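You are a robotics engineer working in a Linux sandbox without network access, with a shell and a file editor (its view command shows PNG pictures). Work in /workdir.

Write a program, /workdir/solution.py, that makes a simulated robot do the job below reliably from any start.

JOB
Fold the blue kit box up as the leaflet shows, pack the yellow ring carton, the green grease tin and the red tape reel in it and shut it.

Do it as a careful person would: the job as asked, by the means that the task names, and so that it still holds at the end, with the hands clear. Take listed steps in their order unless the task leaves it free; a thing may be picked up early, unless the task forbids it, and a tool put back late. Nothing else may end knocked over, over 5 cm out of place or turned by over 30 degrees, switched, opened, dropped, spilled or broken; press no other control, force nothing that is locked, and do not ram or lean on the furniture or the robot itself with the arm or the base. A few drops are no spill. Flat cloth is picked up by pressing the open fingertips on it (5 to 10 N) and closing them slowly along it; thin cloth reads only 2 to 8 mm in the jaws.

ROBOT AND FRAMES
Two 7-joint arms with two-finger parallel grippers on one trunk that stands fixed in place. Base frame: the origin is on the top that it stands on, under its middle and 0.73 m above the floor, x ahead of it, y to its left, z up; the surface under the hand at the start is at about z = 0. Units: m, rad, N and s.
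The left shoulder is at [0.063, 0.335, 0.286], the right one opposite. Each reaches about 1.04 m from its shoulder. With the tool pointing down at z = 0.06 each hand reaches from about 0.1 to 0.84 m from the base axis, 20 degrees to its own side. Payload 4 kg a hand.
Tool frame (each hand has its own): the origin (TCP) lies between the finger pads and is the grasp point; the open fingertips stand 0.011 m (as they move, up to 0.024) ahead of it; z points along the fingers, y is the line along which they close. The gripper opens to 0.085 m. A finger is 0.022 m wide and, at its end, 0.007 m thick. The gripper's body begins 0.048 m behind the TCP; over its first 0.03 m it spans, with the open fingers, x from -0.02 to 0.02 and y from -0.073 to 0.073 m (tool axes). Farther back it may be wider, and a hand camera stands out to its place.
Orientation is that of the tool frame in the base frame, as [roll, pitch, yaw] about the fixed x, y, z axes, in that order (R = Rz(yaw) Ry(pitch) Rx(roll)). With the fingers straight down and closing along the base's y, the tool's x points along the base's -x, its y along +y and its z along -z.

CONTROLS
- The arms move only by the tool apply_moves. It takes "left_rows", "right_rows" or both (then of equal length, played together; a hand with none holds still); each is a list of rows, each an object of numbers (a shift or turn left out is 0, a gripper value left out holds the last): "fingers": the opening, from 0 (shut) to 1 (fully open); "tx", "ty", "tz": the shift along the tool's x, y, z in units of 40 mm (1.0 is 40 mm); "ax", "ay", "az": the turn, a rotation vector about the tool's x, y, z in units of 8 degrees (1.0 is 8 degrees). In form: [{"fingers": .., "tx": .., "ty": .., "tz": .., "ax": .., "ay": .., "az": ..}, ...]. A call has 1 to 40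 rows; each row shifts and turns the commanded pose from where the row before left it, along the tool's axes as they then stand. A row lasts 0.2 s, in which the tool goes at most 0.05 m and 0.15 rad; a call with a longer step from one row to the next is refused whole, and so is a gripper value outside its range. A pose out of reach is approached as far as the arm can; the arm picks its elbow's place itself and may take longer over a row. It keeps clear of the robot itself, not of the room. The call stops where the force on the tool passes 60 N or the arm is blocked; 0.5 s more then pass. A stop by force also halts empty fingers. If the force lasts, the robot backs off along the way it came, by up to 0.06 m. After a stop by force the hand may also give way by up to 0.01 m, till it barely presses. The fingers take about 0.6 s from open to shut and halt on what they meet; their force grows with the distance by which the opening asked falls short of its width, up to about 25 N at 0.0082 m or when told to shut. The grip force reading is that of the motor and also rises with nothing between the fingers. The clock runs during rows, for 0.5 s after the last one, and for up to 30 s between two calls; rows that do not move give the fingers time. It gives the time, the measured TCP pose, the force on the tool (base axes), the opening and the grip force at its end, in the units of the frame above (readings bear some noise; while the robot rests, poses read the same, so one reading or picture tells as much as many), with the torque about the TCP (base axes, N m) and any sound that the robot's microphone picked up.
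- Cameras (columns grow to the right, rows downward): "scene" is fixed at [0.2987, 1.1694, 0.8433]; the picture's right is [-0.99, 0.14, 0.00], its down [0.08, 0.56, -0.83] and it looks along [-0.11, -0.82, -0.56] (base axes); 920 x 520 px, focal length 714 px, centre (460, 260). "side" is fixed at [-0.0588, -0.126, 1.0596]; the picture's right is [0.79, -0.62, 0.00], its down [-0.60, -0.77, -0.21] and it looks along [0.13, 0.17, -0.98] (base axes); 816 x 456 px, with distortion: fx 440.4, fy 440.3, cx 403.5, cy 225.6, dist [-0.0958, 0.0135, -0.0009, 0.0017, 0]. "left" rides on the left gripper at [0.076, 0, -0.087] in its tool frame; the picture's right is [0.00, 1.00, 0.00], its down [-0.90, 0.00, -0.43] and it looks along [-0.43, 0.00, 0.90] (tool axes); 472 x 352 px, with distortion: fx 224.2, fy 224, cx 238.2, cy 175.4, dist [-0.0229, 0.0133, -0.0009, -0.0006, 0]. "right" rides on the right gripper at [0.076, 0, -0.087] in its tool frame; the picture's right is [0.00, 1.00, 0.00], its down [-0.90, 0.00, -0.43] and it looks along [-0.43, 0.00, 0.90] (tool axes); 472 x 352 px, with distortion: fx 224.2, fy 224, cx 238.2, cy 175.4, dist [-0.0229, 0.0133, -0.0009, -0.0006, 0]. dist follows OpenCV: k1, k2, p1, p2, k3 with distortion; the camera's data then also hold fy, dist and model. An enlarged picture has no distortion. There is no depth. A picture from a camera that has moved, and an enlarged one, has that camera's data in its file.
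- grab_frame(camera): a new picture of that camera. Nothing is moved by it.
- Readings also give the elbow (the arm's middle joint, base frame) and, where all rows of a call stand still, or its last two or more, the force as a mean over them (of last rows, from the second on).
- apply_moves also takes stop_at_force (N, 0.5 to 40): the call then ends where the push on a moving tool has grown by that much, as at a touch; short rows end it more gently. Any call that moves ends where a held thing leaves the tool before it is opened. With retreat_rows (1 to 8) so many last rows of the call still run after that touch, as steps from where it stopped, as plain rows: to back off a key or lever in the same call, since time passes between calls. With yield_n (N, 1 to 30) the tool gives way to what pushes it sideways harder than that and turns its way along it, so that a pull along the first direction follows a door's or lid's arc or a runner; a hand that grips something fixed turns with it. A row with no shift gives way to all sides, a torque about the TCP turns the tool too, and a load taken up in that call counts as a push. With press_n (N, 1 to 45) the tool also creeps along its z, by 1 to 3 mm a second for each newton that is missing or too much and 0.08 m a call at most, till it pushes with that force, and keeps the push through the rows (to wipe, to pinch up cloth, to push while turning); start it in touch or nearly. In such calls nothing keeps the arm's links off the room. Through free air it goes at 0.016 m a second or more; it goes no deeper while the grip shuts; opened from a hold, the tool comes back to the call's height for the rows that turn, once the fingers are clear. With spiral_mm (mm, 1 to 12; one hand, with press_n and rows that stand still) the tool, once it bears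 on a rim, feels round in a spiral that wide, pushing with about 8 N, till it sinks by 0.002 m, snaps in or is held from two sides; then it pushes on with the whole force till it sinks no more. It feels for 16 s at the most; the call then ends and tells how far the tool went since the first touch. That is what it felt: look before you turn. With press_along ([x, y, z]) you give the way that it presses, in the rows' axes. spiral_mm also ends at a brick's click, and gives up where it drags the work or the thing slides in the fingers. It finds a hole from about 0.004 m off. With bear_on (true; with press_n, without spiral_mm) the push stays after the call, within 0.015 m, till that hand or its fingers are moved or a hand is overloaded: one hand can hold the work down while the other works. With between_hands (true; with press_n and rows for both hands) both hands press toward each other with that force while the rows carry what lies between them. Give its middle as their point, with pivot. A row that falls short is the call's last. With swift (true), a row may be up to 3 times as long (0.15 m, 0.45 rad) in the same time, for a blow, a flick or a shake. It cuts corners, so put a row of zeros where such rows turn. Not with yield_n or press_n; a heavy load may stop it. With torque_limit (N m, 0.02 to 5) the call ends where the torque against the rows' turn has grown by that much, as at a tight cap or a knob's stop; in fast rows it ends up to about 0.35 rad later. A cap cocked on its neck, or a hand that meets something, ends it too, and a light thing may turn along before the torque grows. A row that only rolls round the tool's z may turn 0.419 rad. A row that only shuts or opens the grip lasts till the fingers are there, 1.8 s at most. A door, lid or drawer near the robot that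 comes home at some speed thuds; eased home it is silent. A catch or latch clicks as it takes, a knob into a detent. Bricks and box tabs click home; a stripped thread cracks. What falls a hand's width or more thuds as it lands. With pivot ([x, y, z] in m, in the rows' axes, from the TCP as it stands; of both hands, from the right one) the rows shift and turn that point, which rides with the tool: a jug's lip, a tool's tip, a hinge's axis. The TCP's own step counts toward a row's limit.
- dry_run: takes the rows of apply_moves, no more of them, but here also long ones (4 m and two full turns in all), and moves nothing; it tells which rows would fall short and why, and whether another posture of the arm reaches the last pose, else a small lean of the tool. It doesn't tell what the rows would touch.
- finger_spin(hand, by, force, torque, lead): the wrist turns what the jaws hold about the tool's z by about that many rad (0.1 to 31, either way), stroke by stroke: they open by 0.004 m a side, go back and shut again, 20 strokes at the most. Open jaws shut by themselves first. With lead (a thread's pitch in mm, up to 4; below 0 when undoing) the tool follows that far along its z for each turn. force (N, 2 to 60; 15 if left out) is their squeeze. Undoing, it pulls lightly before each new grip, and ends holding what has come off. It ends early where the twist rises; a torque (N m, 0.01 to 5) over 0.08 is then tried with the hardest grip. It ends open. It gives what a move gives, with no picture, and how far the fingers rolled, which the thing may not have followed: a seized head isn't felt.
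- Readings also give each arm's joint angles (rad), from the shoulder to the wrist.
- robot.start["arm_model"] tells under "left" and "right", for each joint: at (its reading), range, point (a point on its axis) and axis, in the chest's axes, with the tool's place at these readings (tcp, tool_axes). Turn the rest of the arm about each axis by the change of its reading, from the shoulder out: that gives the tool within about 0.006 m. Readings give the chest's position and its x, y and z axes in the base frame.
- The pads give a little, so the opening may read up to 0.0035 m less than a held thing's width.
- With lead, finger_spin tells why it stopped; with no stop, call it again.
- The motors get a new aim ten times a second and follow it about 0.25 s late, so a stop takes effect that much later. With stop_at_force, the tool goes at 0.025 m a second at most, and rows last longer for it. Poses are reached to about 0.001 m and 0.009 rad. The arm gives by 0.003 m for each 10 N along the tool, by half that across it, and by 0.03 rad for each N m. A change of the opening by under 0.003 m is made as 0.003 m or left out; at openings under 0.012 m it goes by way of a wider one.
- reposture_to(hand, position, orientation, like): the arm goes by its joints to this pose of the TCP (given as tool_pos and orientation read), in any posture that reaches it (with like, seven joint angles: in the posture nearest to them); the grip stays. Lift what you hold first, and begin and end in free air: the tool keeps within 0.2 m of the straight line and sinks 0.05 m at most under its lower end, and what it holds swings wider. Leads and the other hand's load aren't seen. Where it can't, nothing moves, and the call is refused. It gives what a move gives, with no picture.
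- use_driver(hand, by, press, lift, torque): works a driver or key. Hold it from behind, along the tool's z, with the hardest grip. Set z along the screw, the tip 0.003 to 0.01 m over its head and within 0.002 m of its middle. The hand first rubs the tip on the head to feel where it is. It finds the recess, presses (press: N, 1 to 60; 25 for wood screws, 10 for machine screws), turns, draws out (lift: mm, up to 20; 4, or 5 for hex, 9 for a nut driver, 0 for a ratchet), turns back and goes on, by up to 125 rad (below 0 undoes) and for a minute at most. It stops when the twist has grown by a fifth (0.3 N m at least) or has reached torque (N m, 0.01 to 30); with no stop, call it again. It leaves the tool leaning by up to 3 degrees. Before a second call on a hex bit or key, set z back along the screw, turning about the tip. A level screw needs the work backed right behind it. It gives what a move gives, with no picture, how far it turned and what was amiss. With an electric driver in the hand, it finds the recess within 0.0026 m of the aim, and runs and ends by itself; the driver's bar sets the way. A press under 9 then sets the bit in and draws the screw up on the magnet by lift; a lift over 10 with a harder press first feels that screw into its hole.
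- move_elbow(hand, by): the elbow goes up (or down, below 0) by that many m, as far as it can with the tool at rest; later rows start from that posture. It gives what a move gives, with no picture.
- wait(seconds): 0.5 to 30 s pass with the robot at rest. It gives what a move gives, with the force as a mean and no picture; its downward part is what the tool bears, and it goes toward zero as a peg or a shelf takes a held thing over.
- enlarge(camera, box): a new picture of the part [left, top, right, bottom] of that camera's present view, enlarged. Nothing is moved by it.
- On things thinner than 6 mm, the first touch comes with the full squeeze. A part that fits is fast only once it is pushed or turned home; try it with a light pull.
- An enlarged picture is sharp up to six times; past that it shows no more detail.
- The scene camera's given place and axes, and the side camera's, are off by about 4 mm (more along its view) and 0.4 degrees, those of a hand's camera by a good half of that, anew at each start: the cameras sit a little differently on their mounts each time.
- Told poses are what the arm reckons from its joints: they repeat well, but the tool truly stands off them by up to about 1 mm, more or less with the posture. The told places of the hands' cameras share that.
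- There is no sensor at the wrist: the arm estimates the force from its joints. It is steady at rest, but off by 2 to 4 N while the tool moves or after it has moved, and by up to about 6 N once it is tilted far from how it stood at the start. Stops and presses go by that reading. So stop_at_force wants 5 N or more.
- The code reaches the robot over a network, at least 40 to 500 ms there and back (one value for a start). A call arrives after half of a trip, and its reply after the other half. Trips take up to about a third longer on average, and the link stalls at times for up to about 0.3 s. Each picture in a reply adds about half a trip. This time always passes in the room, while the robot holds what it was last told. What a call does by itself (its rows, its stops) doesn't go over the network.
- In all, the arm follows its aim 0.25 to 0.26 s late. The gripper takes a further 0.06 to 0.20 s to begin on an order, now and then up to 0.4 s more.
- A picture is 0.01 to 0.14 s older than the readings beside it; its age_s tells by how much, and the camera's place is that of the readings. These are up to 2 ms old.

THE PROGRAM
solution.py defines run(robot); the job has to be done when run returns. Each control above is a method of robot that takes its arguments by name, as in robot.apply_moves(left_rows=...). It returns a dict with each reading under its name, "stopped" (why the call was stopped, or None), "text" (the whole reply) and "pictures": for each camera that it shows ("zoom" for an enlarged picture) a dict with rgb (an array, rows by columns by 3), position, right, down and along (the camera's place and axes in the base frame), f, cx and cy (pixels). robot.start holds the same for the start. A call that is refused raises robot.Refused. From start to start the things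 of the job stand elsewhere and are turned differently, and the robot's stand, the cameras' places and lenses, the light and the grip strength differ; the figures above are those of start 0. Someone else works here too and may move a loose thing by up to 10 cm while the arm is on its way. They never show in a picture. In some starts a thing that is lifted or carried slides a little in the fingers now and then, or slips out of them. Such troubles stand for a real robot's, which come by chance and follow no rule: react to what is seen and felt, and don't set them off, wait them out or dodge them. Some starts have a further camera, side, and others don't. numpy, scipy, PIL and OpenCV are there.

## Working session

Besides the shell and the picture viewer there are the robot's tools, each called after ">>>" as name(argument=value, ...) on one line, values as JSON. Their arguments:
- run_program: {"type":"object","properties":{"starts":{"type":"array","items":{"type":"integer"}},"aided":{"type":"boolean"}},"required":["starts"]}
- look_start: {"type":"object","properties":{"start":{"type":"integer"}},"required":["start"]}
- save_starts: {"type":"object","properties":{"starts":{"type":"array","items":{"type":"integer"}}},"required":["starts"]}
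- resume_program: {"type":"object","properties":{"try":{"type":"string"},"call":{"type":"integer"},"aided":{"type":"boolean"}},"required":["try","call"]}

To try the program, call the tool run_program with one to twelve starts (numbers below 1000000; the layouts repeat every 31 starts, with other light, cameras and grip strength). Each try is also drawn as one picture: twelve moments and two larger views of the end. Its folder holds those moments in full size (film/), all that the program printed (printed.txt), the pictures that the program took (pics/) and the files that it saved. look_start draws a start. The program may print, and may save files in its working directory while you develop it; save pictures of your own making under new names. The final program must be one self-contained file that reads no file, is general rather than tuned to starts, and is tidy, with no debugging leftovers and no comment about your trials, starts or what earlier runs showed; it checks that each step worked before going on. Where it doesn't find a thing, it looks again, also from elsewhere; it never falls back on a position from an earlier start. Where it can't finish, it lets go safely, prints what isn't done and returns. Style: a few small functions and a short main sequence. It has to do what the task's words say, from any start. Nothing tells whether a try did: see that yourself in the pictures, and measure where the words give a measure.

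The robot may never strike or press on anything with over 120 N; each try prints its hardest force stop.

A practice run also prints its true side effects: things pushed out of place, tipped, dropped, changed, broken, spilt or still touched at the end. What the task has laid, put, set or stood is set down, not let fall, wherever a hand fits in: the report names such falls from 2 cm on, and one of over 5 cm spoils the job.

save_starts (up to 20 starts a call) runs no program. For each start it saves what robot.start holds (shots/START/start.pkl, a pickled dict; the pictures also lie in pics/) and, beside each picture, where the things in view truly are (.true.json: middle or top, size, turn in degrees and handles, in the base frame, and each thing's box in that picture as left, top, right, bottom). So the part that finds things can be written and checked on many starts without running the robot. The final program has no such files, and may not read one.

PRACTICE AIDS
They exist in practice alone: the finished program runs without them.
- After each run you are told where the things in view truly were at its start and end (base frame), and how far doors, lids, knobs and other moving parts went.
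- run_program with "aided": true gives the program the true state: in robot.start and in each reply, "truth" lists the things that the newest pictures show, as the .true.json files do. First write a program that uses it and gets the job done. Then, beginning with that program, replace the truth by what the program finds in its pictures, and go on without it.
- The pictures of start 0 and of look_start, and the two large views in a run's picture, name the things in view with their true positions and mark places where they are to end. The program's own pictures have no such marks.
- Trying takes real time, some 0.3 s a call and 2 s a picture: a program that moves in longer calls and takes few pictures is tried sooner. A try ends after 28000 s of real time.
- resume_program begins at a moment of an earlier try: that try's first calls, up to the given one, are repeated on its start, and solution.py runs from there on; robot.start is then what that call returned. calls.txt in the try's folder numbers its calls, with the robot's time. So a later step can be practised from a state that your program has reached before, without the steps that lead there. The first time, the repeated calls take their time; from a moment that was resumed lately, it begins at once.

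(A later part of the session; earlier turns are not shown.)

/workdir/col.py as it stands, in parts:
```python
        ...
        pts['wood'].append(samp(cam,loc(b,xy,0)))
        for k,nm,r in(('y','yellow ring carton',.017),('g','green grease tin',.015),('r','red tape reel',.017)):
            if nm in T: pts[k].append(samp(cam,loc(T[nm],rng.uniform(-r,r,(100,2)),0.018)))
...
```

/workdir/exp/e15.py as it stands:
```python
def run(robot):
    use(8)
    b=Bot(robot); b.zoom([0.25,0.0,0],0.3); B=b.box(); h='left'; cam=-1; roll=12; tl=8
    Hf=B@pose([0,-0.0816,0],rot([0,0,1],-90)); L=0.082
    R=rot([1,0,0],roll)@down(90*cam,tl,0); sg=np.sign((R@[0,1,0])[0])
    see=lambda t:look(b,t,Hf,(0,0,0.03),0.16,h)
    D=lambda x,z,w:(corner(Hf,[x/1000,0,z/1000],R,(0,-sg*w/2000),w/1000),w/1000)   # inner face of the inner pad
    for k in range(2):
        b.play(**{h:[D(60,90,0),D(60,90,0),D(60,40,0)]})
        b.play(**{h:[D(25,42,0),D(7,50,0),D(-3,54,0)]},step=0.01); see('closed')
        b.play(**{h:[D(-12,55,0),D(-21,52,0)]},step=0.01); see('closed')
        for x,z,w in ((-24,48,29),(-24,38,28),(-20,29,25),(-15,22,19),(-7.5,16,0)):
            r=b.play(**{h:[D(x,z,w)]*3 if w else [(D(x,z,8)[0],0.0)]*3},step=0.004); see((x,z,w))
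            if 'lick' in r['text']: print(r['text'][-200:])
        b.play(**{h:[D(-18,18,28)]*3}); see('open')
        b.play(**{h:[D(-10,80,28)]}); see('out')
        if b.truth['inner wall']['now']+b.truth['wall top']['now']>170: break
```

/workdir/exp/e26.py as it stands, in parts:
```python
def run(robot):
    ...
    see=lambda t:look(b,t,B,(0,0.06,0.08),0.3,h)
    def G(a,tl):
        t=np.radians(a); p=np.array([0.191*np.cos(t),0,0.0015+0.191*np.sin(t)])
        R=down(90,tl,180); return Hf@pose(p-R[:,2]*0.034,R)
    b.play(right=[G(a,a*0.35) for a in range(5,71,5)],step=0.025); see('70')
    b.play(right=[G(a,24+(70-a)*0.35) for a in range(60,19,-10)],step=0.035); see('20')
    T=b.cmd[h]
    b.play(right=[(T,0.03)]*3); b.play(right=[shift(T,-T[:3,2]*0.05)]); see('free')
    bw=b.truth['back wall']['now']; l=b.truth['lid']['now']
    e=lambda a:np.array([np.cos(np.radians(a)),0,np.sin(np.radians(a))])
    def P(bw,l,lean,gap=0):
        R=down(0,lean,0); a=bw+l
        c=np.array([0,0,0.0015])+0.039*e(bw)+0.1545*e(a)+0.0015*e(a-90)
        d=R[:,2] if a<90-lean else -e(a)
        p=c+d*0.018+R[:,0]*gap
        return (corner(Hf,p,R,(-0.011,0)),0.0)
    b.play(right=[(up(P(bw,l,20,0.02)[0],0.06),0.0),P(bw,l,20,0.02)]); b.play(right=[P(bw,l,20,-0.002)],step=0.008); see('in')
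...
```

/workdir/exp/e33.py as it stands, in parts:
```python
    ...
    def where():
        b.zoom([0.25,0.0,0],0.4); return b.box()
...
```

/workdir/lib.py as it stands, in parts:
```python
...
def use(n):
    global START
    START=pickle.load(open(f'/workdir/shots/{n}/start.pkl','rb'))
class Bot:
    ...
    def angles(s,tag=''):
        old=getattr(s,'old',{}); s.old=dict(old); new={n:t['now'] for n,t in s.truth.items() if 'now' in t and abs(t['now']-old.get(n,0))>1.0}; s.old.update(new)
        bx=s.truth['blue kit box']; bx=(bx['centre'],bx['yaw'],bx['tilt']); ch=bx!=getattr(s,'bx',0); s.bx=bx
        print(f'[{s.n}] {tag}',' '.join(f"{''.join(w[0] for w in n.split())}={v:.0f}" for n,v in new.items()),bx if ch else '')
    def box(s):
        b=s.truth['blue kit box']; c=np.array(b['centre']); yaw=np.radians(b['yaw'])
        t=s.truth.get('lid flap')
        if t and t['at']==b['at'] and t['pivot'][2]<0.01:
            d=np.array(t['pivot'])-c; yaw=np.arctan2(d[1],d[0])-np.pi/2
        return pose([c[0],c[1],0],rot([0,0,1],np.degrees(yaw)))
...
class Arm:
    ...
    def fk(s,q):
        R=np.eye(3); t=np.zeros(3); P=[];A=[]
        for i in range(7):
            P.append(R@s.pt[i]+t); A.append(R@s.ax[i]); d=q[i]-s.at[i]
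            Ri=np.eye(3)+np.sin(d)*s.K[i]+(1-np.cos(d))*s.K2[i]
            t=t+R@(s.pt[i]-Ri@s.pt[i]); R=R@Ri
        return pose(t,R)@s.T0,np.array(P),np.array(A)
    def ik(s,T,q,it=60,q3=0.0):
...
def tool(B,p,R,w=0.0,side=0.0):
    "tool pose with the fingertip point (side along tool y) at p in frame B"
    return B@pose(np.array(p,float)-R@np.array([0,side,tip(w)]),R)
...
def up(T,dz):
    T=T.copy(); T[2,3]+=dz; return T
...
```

View /workdir/v/m.png

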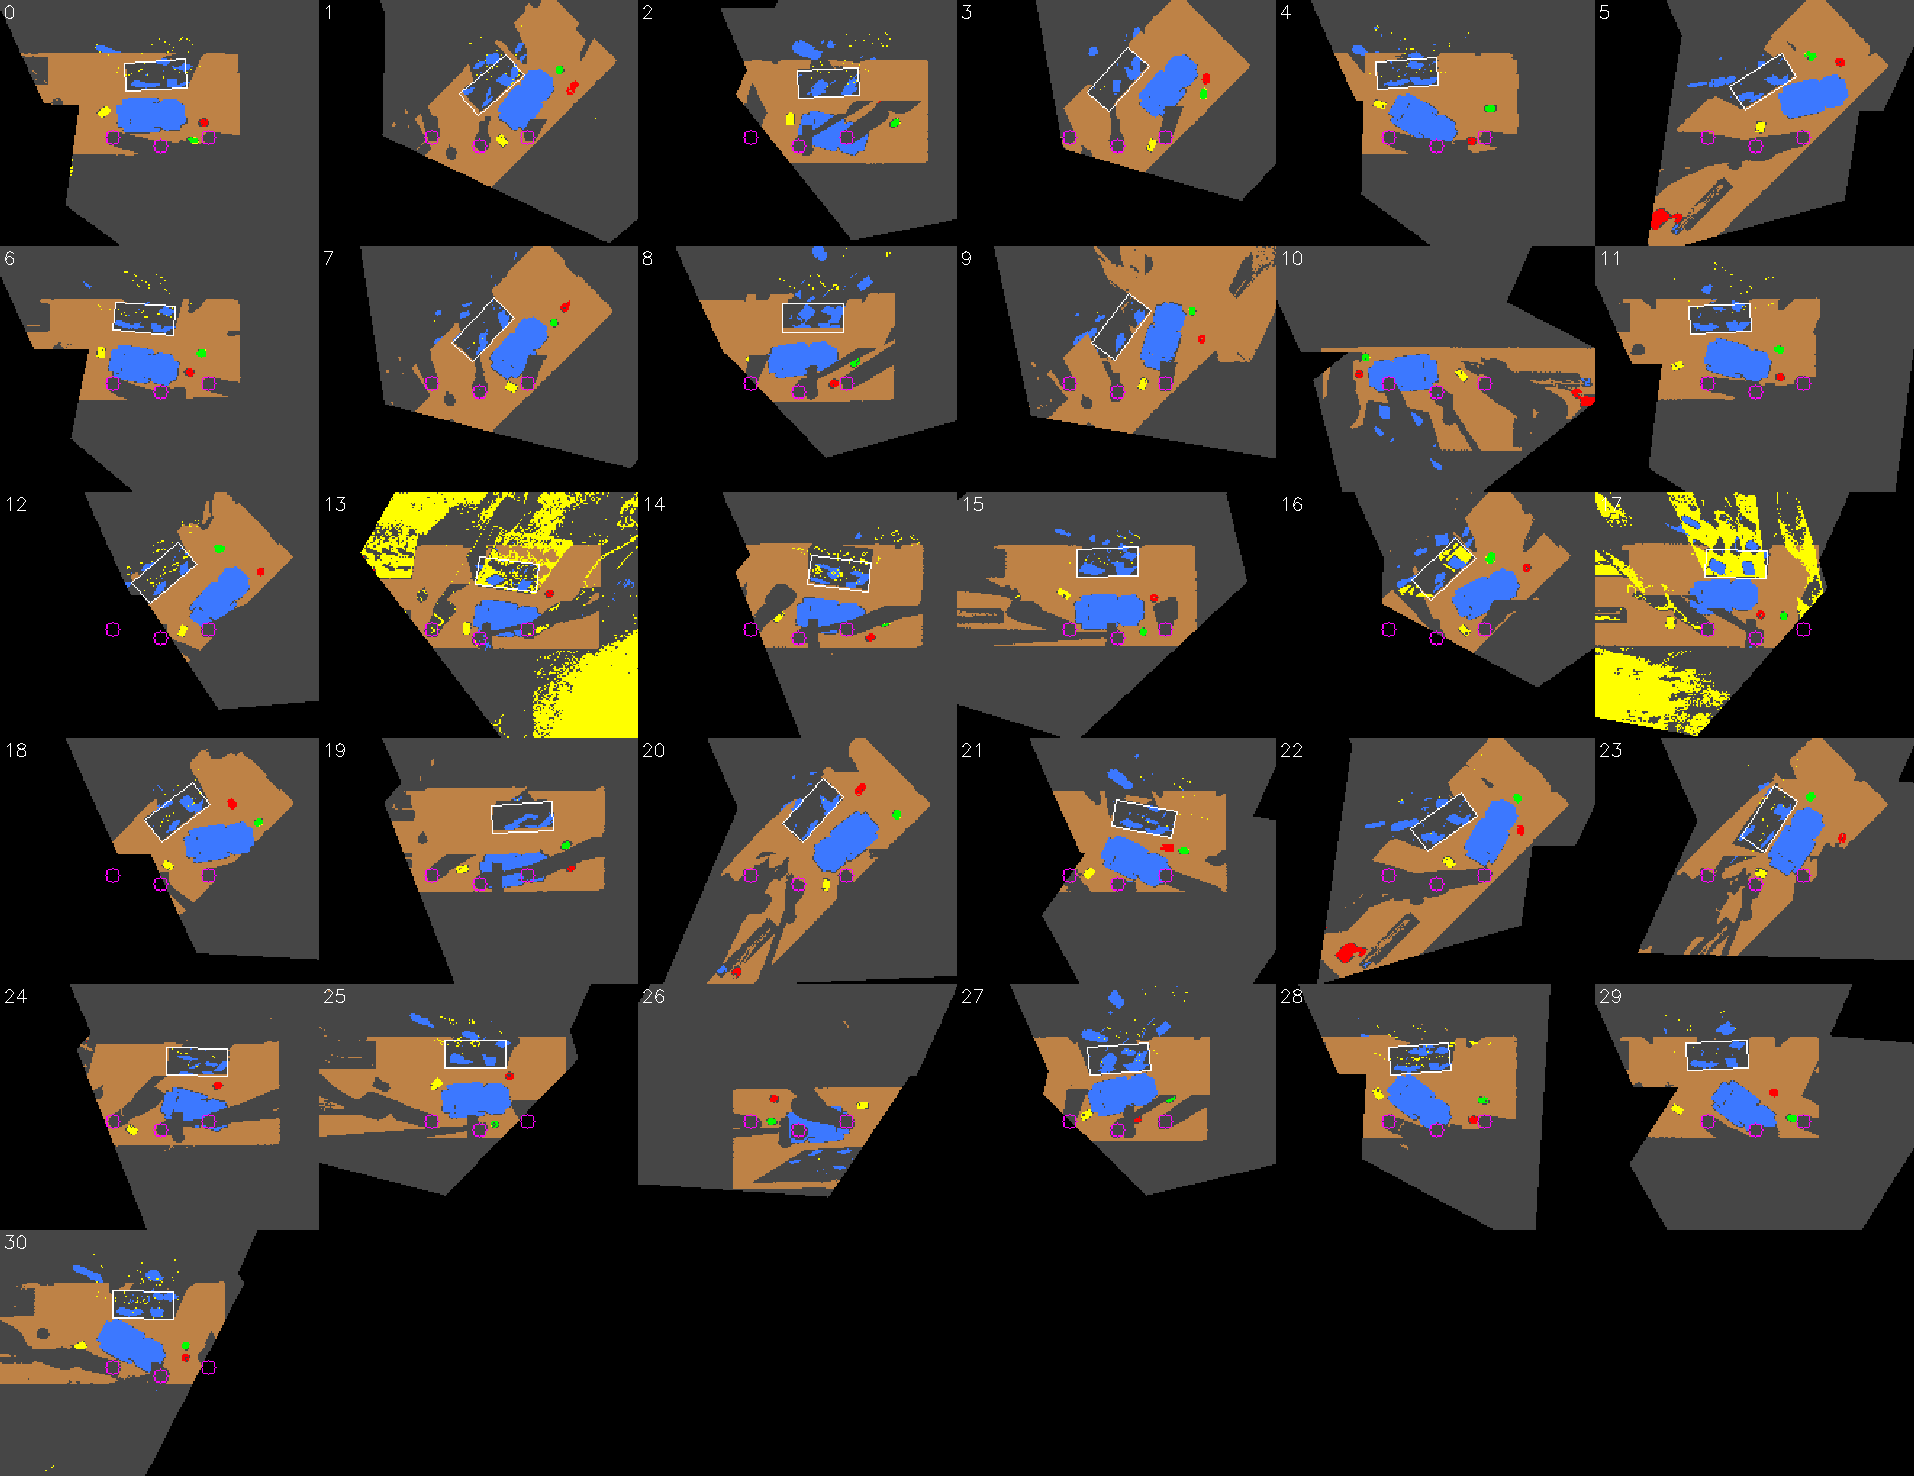

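```bash
cd /workdir; cat > col2.py <<'EOF'
import pickle,numpy as np,cv2
np.set_printoptions(precision=2,suppress=True,linewidth=200)
for n in range(31):
    st=pickle.load(open(f'shots/{n}/start.pkl','rb')); s=f'{n:2d}'
    for cn in('scene','side','left','right'):
        cam=st['pictures'].get(cn)
        if not cam: s+=' '*36; continue
        l=np.log(cv2.GaussianBlur(cam['rgb'].astype(np.float32),(0,0),0.8)+8); r=l[...,0]-l[...,1]; b=l[...,2]-l[...,1]
        warm=r-b; loose=(warm>0.5)&(abs(r+0.7*b)<0.3)
        if loose.mean()<0.01: s+=' '*36; continue
        m=loose&(warm>np.median(warm[loose])); R,B=np.median(r[m]),np.median(b[m])
        w=(warm>-0.1)&(warm<0.45)&(l[...,1]>4.6)
        s+=f' | {loose.mean():.2f} {R:.2f} {B:.2f} w {np.median(r[w]):5.2f} {np.median(b[w]):5.2f}'
    print(s)
EOF
python3 col2.py 2>/dev/null
```

```text
 0 | 0.18 0.33 -0.51 w  0.07 -0.12 | 0.15 0.31 -0.46 w  0.05 -0.11 | 0.40 0.36 -0.50 w  0.14 -0.15 | 0.32 0.30 -0.48 w  0.04 -0.09
 1 | 0.15 0.33 -0.48 w  0.07 -0.11 | 0.29 0.31 -0.47 w  0.06 -0.12 | 0.17 0.30 -0.46 w  0.05 -0.09 | 0.28 0.28 -0.48 w  0.03 -0.10
 2 | 0.18 0.32 -0.52 w  0.05 -0.13 | 0.26 0.35 -0.49 w  0.11 -0.15 | 0.42 0.30 -0.48 w  0.04 -0.11 | 0.41 0.35 -0.50 w  0.12 -0.15
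 3 | 0.22 0.36 -0.50 w  0.10 -0.11 | 0.36 0.37 -0.47 w  0.14 -0.14 | 0.15 0.32 -0.48 w  0.05 -0.08 | 0.35 0.36 -0.50 w  0.12 -0.13
 4 | 0.18 0.32 -0.49 w  0.07 -0.12 | 0.18 0.33 -0.49 w  0.09 -0.15 | 0.26 0.32 -0.46 w  0.06 -0.10 | 0.46 0.31 -0.49 w  0.06 -0.12
 5 | 0.34 0.37 -0.47 w  0.12 -0.11 | 0.24 0.32 -0.45 w  0.08 -0.09 | 0.22 0.39 -0.47 w  0.12 -0.10 | 0.29 0.33 -0.46 w  0.08 -0.09
 6 | 0.18 0.31 -0.47 w  0.05 -0.10 | 0.35 0.31 -0.46 w  0.05 -0.09 | 0.42 0.32 -0.46 w  0.08 -0.13 | 0.39 0.35 -0.51 w  0.08 -0.11
 7 | 0.16 0.29 -0.42 w  0.04 -0.05 | 0.16 0.26 -0.36 w  0.04 -0.05 | 0.08 0.26 -0.41 w -0.01 -0.01 | 0.37 0.31 -0.44 w  0.06 -0.07
 8 | 0.19 0.36 -0.51 w  0.10 -0.12 | 0.22 0.37 -0.49 w  0.11 -0.14 | 0.37 0.36 -0.46 w  0.11 -0.11 | 0.40 0.36 -0.51 w  0.09 -0.11
 9 | 0.17 0.36 -0.48 w  0.10 -0.11 | 0.14 0.31 -0.43 w  0.06 -0.07 | 0.15 0.32 -0.43 w  0.06 -0.07 | 0.56 0.53 -0.55 w  0.26 -0.17
10 | 0.21 0.29 -0.43 w  0.04 -0.08 | 0.13 0.31 -0.44 w  0.06 -0.08 | 0.06 0.32 -0.38 w  0.09 -0.08 | 0.15 0.29 -0.36 w  0.08 -0.08
11 | 0.16 0.35 -0.50 w  0.10 -0.13 | 0.29 0.30 -0.47 w  0.06 -0.12 | 0.39 0.31 -0.46 w  0.07 -0.12 | 0.38 0.32 -0.49 w  0.05 -0.10
12 | 0.16 0.35 -0.51 w  0.07 -0.12 | 0.15 0.33 -0.50 w  0.08 -0.10 | 0.25 0.34 -0.50 w  0.06 -0.12 | 0.41 0.37 -0.54 w  0.10 -0.15
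13 | 0.13 0.23 -0.42 w -0.02 -0.05 | 0.23 0.33 -0.44 w  0.09 -0.09 | 0.19 0.30 -0.43 w  0.07 -0.10 | 0.41 0.33 -0.48 w  0.10 -0.14
14 | 0.17 0.36 -0.56 w  0.09 -0.17 | 0.13 0.35 -0.49 w  0.09 -0.13 | 0.24 0.33 -0.46 w  0.10 -0.16 | 0.36 0.36 -0.54 w  0.10 -0.16
15 | 0.16 0.32 -0.44 w  0.06 -0.07 | 0.28 0.33 -0.46 w  0.07 -0.08 | 0.35 0.27 -0.42 w  0.02 -0.06 | 0.39 0.35 -0.49 w  0.08 -0.10
16 | 0.18 0.40 -0.53 w  0.13 -0.14 | 0.24 0.29 -0.41 w  0.05 -0.09 | 0.19 0.41 -0.53 w  0.14 -0.14 | 0.38 0.41 -0.53 w  0.15 -0.15
17 | 0.20 0.24 -0.44 w -0.01 -0.08 | 0.21 0.35 -0.50 w  0.11 -0.15 | 0.39 0.34 -0.50 w  0.11 -0.16 | 0.30 0.36 -0.54 w  0.08 -0.14
18 | 0.18 0.32 -0.48 w  0.05 -0.09 | 0.10 0.34 -0.51 w  0.07 -0.13 | 0.30 0.31 -0.48 w  0.05 -0.12 | 0.28 0.34 -0.50 w  0.08 -0.11
19 | 0.14 0.37 -0.48 w  0.11 -0.10 | 0.23 0.31 -0.38 w  0.08 -0.05 | 0.48 0.33 -0.41 w  0.08 -0.06 | 0.32 0.35 -0.47 w  0.13 -0.13
20 | 0.18 0.27 -0.35 w  0.06 -0.08 | 0.17 0.32 -0.46 w  0.06 -0.07 | 0.28 0.30 -0.41 w  0.04 -0.05 | 0.32 0.34 -0.45 w  0.09 -0.09
21 | 0.16 0.32 -0.47 w  0.06 -0.09 | 0.11 0.31 -0.45 w  0.06 -0.09 | 0.34 0.32 -0.44 w  0.06 -0.08 | 0.37 0.37 -0.48 w  0.13 -0.13
22 | 0.36 0.34 -0.46 w  0.08 -0.09 | 0.25 0.31 -0.42 w  0.06 -0.08 | 0.14 0.28 -0.42 w  0.02 -0.05 | 0.32 0.33 -0.47 w  0.08 -0.10
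23 | 0.27 0.29 -0.41 w  0.08 -0.14 | 0.13 0.31 -0.49 w  0.06 -0.12 | 0.20 0.32 -0.49 w  0.06 -0.12 | 0.39 0.34 -0.51 w  0.08 -0.13
24 | 0.19 0.42 -0.56 w  0.16 -0.17 | 0.29 0.32 -0.47 w  0.07 -0.12 | 0.22 0.34 -0.43 w  0.12 -0.14 | 0.24 0.36 -0.52 w  0.12 -0.16
25 | 0.23 0.35 -0.52 w  0.11 -0.15 | 0.19 0.38 -0.49 w  0.14 -0.15 | 0.38 0.36 -0.47 w  0.12 -0.14 | 0.36 0.36 -0.49 w  0.09 -0.10
26 | 0.19 0.33 -0.48 w  0.08 -0.11 | 0.22 0.34 -0.48 w  0.09 -0.12                                     | 0.02 0.28 -0.30 w  0.15 -0.14
27 | 0.17 0.32 -0.48 w  0.06 -0.10 | 0.19 0.32 -0.46 w  0.07 -0.11 | 0.26 0.30 -0.42 w  0.04 -0.08 | 0.30 0.36 -0.50 w  0.10 -0.12
28 | 0.28 0.38 -0.55 w  0.12 -0.17 | 0.17 0.30 -0.49 w  0.07 -0.15 | 0.33 0.32 -0.48 w  0.08 -0.15 | 0.36 0.34 -0.52 w  0.07 -0.12
29 | 0.17 0.32 -0.46 w  0.07 -0.10 | 0.14 0.36 -0.49 w  0.10 -0.11 | 0.44 0.30 -0.46 w  0.06 -0.12 | 0.41 0.31 -0.48 w  0.05 -0.09
30 | 0.15 0.27 -0.44 w  0.03 -0.09 | 0.25 0.31 -0.48 w  0.07 -0.14 | 0.34 0.29 -0.46 w  0.05 -0.11 | 0.33 0.30 -0.47 w  0.04 -0.08
```

```bash
mkdir -p /workdir/src; cd /workdir; cat > src/a_geom.py <<'EOF'
"""Fold the blue kit box, pack the carton, the tin and the reel in it and shut it.

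Lengths are in mm and angles in degrees, except where the robot is spoken to.
Poses are 4 x 4 matrices, and most functions take whole arrays of them.
"""
from collections import namedtuple
from functools import partial
from types import SimpleNamespace

import cv2
import numpy as np
from scipy import ndimage
from scipy.optimize import least_squares
from scipy.spatial.transform import Rotation

X, Y, Z = range(3)
LEFT, RIGHT = 1, -1
HANDS = {LEFT: "left", RIGHT: "right"}
RNG = np.random.default_rng(0)


class Trouble(Exception):
    """A step did not go as planned."""


# ---------------------------------------------------------------- geometry

def sin(angle):
    return np.sin(np.radians(angle))


def cos(angle):
    return np.cos(np.radians(angle))


def bearing(x, y):
    return np.degrees(np.arctan2(y, x))


def wrap(angle):
    return (angle + 180) % 360 - 180


def length(vectors):
    return np.sqrt(np.einsum("...i,...i", vectors, vectors))


def shift(x=0.0, y=0.0, z=0.0):
    pose = np.tile(np.eye(4), np.broadcast(x, y, z).shape + (1, 1))
    pose[..., 0, 3], pose[..., 1, 3], pose[..., 2, 3] = x, y, z
    return pose


def turn(axis, angle):
    i, j = (axis + 1) % 3, (axis + 2) % 3
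    pose = np.tile(np.eye(4), np.shape(angle) + (1, 1))
    pose[..., i, i] = pose[..., j, j] = cos(angle)
    pose[..., j, i], pose[..., i, j] = sin(angle), -sin(angle)
    return pose


def place(x, y, yaw):
    return shift(x, y) @ turn(Z, yaw)


def inverse(pose):
    return np.linalg.inv(pose)


def apply(pose, points):
    return points @ pose[..., :3, :3].swapaxes(-1, -2) + pose[..., None, :3, 3]


def aim(yaw, lean_x=0.0, lean_y=0.0):
    """Fingers down and hand camera toward yaw, the wrist leaning toward +x and +y."""
    return turn(X, -lean_y) @ turn(Y, lean_x) @ turn(Z, yaw) @ turn(X, 180)


def search(cost, ranges, islands=16, rounds=18, size=24, guess=None, enough=-np.inf):
    """Minimise cost by cross-entropy searches run side by side, dropping the poor ones.

    ranges maps each name to (low, high) or to a list of choices. cost is given all
    candidates at once, as columns under those names. Returns the best and its cost.
    """
    names = list(ranges)
    chosen = np.array([isinstance(ranges[name], list) for name in names])
    low, high = np.array([(min(ranges[name]), max(ranges[name])) for name in names], float).T
    mean = RNG.uniform(low, high, (islands, len(names)))
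    for i, name in enumerate(names):
        if chosen[i]:
            mean[:, i] = RNG.permutation(np.resize(RNG.permutation(ranges[name]), islands))
        if guess and name in guess:
            mean[:max(1, islands // 4), i] = guess[name]
    spread = np.tile(np.where(chosen, 0, (high - low) / 4), (islands, 1))
    best = mean
    for step in range(rounds):
        trials = mean[:, None] + spread[:, None] * RNG.normal(size=(len(mean), size, len(names)))
        trials = np.clip(trials, low, high)
        trials[:, 0], trials[:, 1] = best, mean
        columns = trials.reshape(-1, len(names)).T[..., None]
        costs = cost(SimpleNamespace(**dict(zip(names, columns)))).reshape(-1, size)
        elite = np.take_along_axis(trials, costs.argsort(1)[:, :size // 5, None], 1)
        spread = 0.55 * spread + 0.5 * np.sqrt(((elite - mean[:, None]) ** 2).mean(1))
        keep = costs.min(1).argsort()[:max(2, len(mean) // 2) if step % 4 == 3 else None]
        best, mean, spread = elite[keep, 0], elite[keep].mean(1), spread[keep]
        if costs.min() <= enough:
            break
    return SimpleNamespace(**dict(zip(names, best[0]))), costs.min()


def one(choice):
    """A result of search in the form in which its cost takes candidates."""
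    return SimpleNamespace(**{name: np.full((1, 1), value) for name, value in vars(choice).items()})


# ---------------------------------------------------------------- the arms

UPPER_ARM, FOREARM, WRIST_TO_TOOL = 421, 314, 310
OPEN, PAD_HALF_WIDTH, PAD_THICKNESS = 85, 11, 7
HAND_CAMERA = shift(76, 0, -87) @ turn(Y, -25.5) @ turn(Z, 90)
FINGER_BALLS = 8
PALM_BALLS = [(0, 0, -95, 40), (80, 0, -92, 21), (50, 0, -108, 16), (-46, 0, -100, 26),
              (0, 0, -140, 46), (55, 20, -160, 28), (55, -20, -160, 28), (0, 0, -195, 46)]
HAND_BALLS = FINGER_BALLS + 2 + len(PALM_BALLS)


def tip(width):
    """How far the fingertips stand ahead of the tool's origin at this opening."""
    return np.sqrt(57.5 ** 2 - (37 - (OPEN - width) / 2) ** 2) - 33


def shoulder(side):
    return shift(60, 330 * side, 286)


def joints(tool, side):
    """Joints 1, 2 and 4 to 7 that put the tool there with the elbow straight up."""
    wrist = tool[..., :3, 3] - WRIST_TO_TOOL * tool[..., :3, 2] - shoulder(side)[..., :3, 3]
    span = np.clip(length(wrist), 150, UPPER_ARM + FOREARM - 1)
    bend = np.arccos((span ** 2 - UPPER_ARM ** 2 - FOREARM ** 2) / (2 * UPPER_ARM * FOREARM))
    azimuth = bearing(wrist[..., 0], wrist[..., 1])
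    stoop = (bearing(wrist[..., 2], length(wrist[..., :2]))
             - bearing(UPPER_ARM + FOREARM * np.cos(bend), FOREARM * np.sin(bend)))
    hand = turn(Y, -stoop - np.degrees(bend)) @ turn(Z, -azimuth) @ tool
    return np.stack([azimuth, stoop, np.degrees(bend), bearing(hand[..., 0, 2], hand[..., 1, 2]),
                     bearing(hand[..., 2, 2], length(hand[..., :2, 2])),
                     bearing(hand[..., 2, 0], -hand[..., 2, 1])], -1)


def tool_pose(angles, side):
    azimuth, stoop, bend, twist, nod, roll = np.moveaxis(angles, -1, 0)
    return (shoulder(side) @ turn(Z, azimuth) @ turn(Y, stoop) @ shift(z=UPPER_ARM)
            @ turn(Y, bend) @ shift(z=FOREARM) @ turn(Z, twist) @ turn(Y, nod)
            @ turn(Z, roll + 180) @ shift(z=WRIST_TO_TOOL))


def elbow_place(angles, side):
    azimuth, stoop = angles[..., 0], angles[..., 1]
    way = np.stack([sin(stoop) * cos(azimuth), sin(stoop) * sin(azimuth), cos(stoop)], -1)
    return shoulder(side)[..., :3, 3] + UPPER_ARM * way


def joint_slack(tool, side, angles):
    """How far, about in mm, the arm is from its limits and from a straight wrist."""
    span = length(tool[..., :3, 3] - WRIST_TO_TOOL * tool[..., :3, 2] - shoulder(side)[..., :3, 3])
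    azimuth, _, _, twist, nod, roll = np.moveaxis(angles, -1, 0)
    return np.min([span - 265, 710 - span, 160 - abs(azimuth), 2 * (110 - nod), 155 - abs(roll),
                   150 * (sin(nod) * (cos(twist) + 0.5 * abs(sin(twist))) - 0.2)], 0)


def hand_balls(width):
    """Balls (x, y, z, radius) that cover a hand, in its tool frame; fingers first."""
    end, face = tip(width), width / 2
    finger = [(-6.5, face + 3.5, end - 4.5, 5), (6.5, face + 3.5, end - 4.5, 5),
              (0, face + 4, end - 21, 11), (0, face + 14, end - 46, 18)]
    knuckle = (0, 43 + 0.07 * width, -64 - 0.2 * width, 24)
    return np.array([(x, y * half, z, radius) for x, y, z, radius in finger + [knuckle]
                     for half in (1, -1)] + PALM_BALLS)


def arm_balls(tool, width, side, angles):
    """Middles and radii of balls that cover hand and arm, for a row of poses and openings."""
    hand = np.array([hand_balls(w) for w in np.broadcast_to(width, tool.shape[-3])])
    top, elbow = shoulder(side)[..., :3, 3], elbow_place(angles, side)
    wrist = tool[..., :3, 3] - WRIST_TO_TOOL * tool[..., :3, 2]
    limbs = ([wrist + 55 * tool[..., :3, 2]] + [wrist + s * (elbow - wrist) for s in (0, .25, .5, .75)]
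             + [elbow + s * (top - elbow) for s in (0, .2, .4, .58)])
    middles = np.concatenate([apply(tool, hand[..., :3]), np.stack(limbs, -2)], -2)
    radii = np.r_[hand[0, :, 3], 52, 66, 54, 56, 64, 80, 66, 60, 56]
    return middles.astype(np.float32), radii.astype(np.float32)


def gap_between(first, second):
    """The least gap between two sets of balls."""
    (a, a_radii), (b, b_radii) = first, second
    squares = (a * a).sum(-1)[..., None] + (b * b).sum(-1)[..., None, :] - 2 * a @ b.swapaxes(-1, -2)
    return (np.sqrt(np.maximum(squares, 0)) - (a_radii[:, None] + b_radii)).min((-1, -2))


# ---------------------------------------------------------------- the box and what goes in it

CARD, WALL_HEIGHT, ITEM_HEIGHT = 3, 42, 18
Panel = namedtuple("Panel", "parent hinge outline")


def blank():
    """The flat blank: x across it, y toward the lid. A hinge is (x, y, outward direction)."""
    def mirrored(half):
        return half + [(-x, y) for x, y in half[::-1]]

    panels = {
        "base": Panel(None, None, mirrored([(81.5, -81.6), (81.5, 81.7)])),
        "front wall": Panel("base", (0, -81.6, -90), mirrored([(83, -120.6), (83, -81.6)])),
        "wall top": Panel("front wall", (0, -120.6, -90), mirrored([(79, -127.5), (79, -120.6)])),
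        "inner wall": Panel("wall top", (0, -127.5, -90), mirrored([(76, -163.5), (79, -127.5)])),
        "back wall": Panel("base", (0, 81.7, 90), mirrored([(83, 81.7), (83, 120.5)])),
        "lid": Panel("back wall", (0, 120.5, 90), mirrored([(77, 120.5), (77, 273.6)])),
        "lid flap": Panel("lid", (0, 273.6, 90), mirrored([(72, 273.6), (60, 304)]))}
    for name, s in (("left", -1), ("right", 1)):
        side = name + " side"
        for part, parent, (x, y, outward), outline in (
                (" side", "base", (81.5, 0, 90 - 90 * s),
                 [(81.5, -78.3), (120.5, -78.3), (120.5, 78.3), (81.5, 78.3)]),
                (" front ear", side, (102, -78.3, -90),
                 [(84.5, -127.5), (108, -127.5), (119, -108), (119, -78.3), (84.5, -78.3)]),
                (" back ear", side, (102, 78.3, 90),
                 [(84.5, 78.3), (119, 78.3), (119, 105), (108, 124), (84.5, 124)]),
                (" lid wing", "lid", (77, 196, 90 - 90 * s),
                 [(77, 127), (83, 128), (89, 131.5), (97, 140.5), (103, 150.5), (107.5, 162),
                  (107.5, 255), (77, 266)])):
            panels[name + part] = Panel(parent, (s * x, y, outward),
                                        [(s * u, v) for u, v in outline[::s]])
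    return panels


PANELS = blank()
HINGES = list(PANELS)[1:]
BOUNDS = {name: np.c_[(np.min(panel.outline, 0), np.max(panel.outline, 0)), (0, CARD)]
          for name, panel in PANELS.items()}
INSIDE = np.array([(-68, -61), (68, 64.5)])
Item = namedtuple("Item", "colour length width round")
ITEMS = {"ring carton": Item("yellow", 70, 42, False), "grease tin": Item("green", 50, 50, True),
         "tape reel": Item("red", 54, 54, True)}


def folded(angles):
    """For each panel, the move from the flat blank to its place at these hinge angles."""
    poses = {"base": shift()}
    for name in HINGES:
        hinge = shift(z=CARD / 2) @ place(*PANELS[name].hinge)
        poses[name] = poses[PANELS[name].parent] @ hinge @ turn(Y, -angles[name]) @ inverse(hinge)
    return poses


def border(outline, step):
    """Points along a closed outline, and the outline's direction at each."""
    points, ways = [], []
    for a, b in zip(np.array(outline, float), np.roll(outline, -1, 0)):
        count = int(np.ceil(length(b - a) / step))
        points += [a + (b - a) * (i + 0.5) / count for i in range(count)]
        ways += [(b - a) / length(b - a)] * count
    return np.array(points), np.array(ways)


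def lifted(points, z):
    return np.c_[points, np.full(len(points), z)]


def box_points(angles, step):
    """Points along the edges of all panels, in the box's frame."""
    return np.vstack([apply(pose, lifted(np.vstack([border(PANELS[name].outline, step)[0],
                                                    PANELS[name].outline]), CARD / 2))
                      for name, pose in folded(angles).items()])


def standing(angles, but=()):
    """The panels that stand off the table, as blocks: (move into the block's frame, half size)."""
    return [(shift(*-BOUNDS[name].mean(0)) @ inverse(pose), np.ptp(BOUNDS[name], axis=0) / 2)
            for name, pose in folded(angles).items() if name not in but
            and apply(pose, lifted(PANELS[name].outline, 0))[:, 2].max() > 8]


def gap_to_blocks(middles, radii, blocks):
    gap = np.full(middles.shape[:-1], 999, np.float32)
    points = middles.reshape(-1, 3).T.astype(np.float32)
    for move, half in blocks:
        move = move.astype(np.float32)
        beyond = abs(move[:3, :3] @ points + move[:3, 3:]) - half[:, None].astype(np.float32)
        gap = np.minimum(gap, np.sqrt((np.maximum(beyond, 0) ** 2).sum(0)).reshape(gap.shape))
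    return (gap - radii).min(-1)


def item_rim(name, z=0.0):
    item = ITEMS[name]
    if item.round:
        ways = np.arange(0, 360, 15)
        return lifted(np.c_[cos(ways), sin(ways)] * item.width / 2, z)
    return lifted(np.array([(1, 1), (-1, 1), (-1, -1), (1, -1)]) * (item.length, item.width) / 2, z)


def item_balls(name):
    """Upright posts (middles in the item's frame, radii) that cover an item."""
    item = ITEMS[name]
    if item.round:
        return np.zeros((1, 3)), np.array([item.width / 2])
    posts = [(x, 0, 0, 22) for x in (-14, 14)] + [(x, y, 0, 8) for x in (-29, 29) for y in (-15, 15)]
    return np.array(posts, float)[:, :3], np.array(posts, float)[:, 3]
EOF
cat > t1.py <<'EOF'
exec(open('src/a_geom.py').read())
import pickle,lib
np.set_printoptions(precision=2,suppress=True,linewidth=200)
print(HAND_CAMERA)
for n in range(31):
    lib.use(n); st=lib.START
    for side,h in HANDS.items():
        a=lib.Arm(st,h); q0=np.array(st[h+'_joint angles'])
        T=a.T0.copy(); T[:3,3]*=1000
        q=joints(T,side); assert abs(tool_pose(q,side)-T).max()<1e-6
        q2=q.copy(); q2[5]=np.clip(np.degrees(q0[6])*side,-130,130); T2=tool_pose(q2,side)
        like=np.radians([-side*q2[0],q2[1],0,q2[2],side*q2[3],q2[4],side*q2[5]])
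        T2m=T2.copy(); T2m[:3,3]/=1000
        qi,e=a.ik(T2m,like)
        dev=np.array([a.fk(q0+s*(qi-q0))[0][:3,3]-a.T0[:3,3] for s in np.linspace(0,1,21)])*1000
        if length(dev).max()>35 or abs(qi-like).max()>.12: print(n,h,q0,'like',like,'err',abs(qi-like).max().round(2),'dev',dev[length(dev).argmax()].round(),'z',T[2,3].round())
EOF
python3 t1.py
```

```text
[[  0.    -0.9   -0.43  76.  ]
 [  1.     0.     0.     0.  ]
 [  0.    -0.43   0.9  -87.  ]
 [  0.     0.     0.     1.  ]]
8 right [-0.78  0.78 -1.52  1.75  0.79  1.41  2.26] like [0.07 0.28 0.   1.78 0.   1.09 2.26] err 0.0 dev [-39.   9. -47.] z 234.0
15 left [ 2.08 -0.69  1.33  1.65  0.68  1.66  2.39] like [-0.03  0.13  0.    1.62 -0.    1.39  2.27] err 0.0 dev [-53.   8. 106.] z 336.0
27 right [ 2.02 -0.69  1.32  1.71  0.67  1.62  2.41] like [-0.06  0.12  0.    1.68  0.    1.35  2.27] err 0.01 dev [-48.  -7. 101.] z 324.0
```

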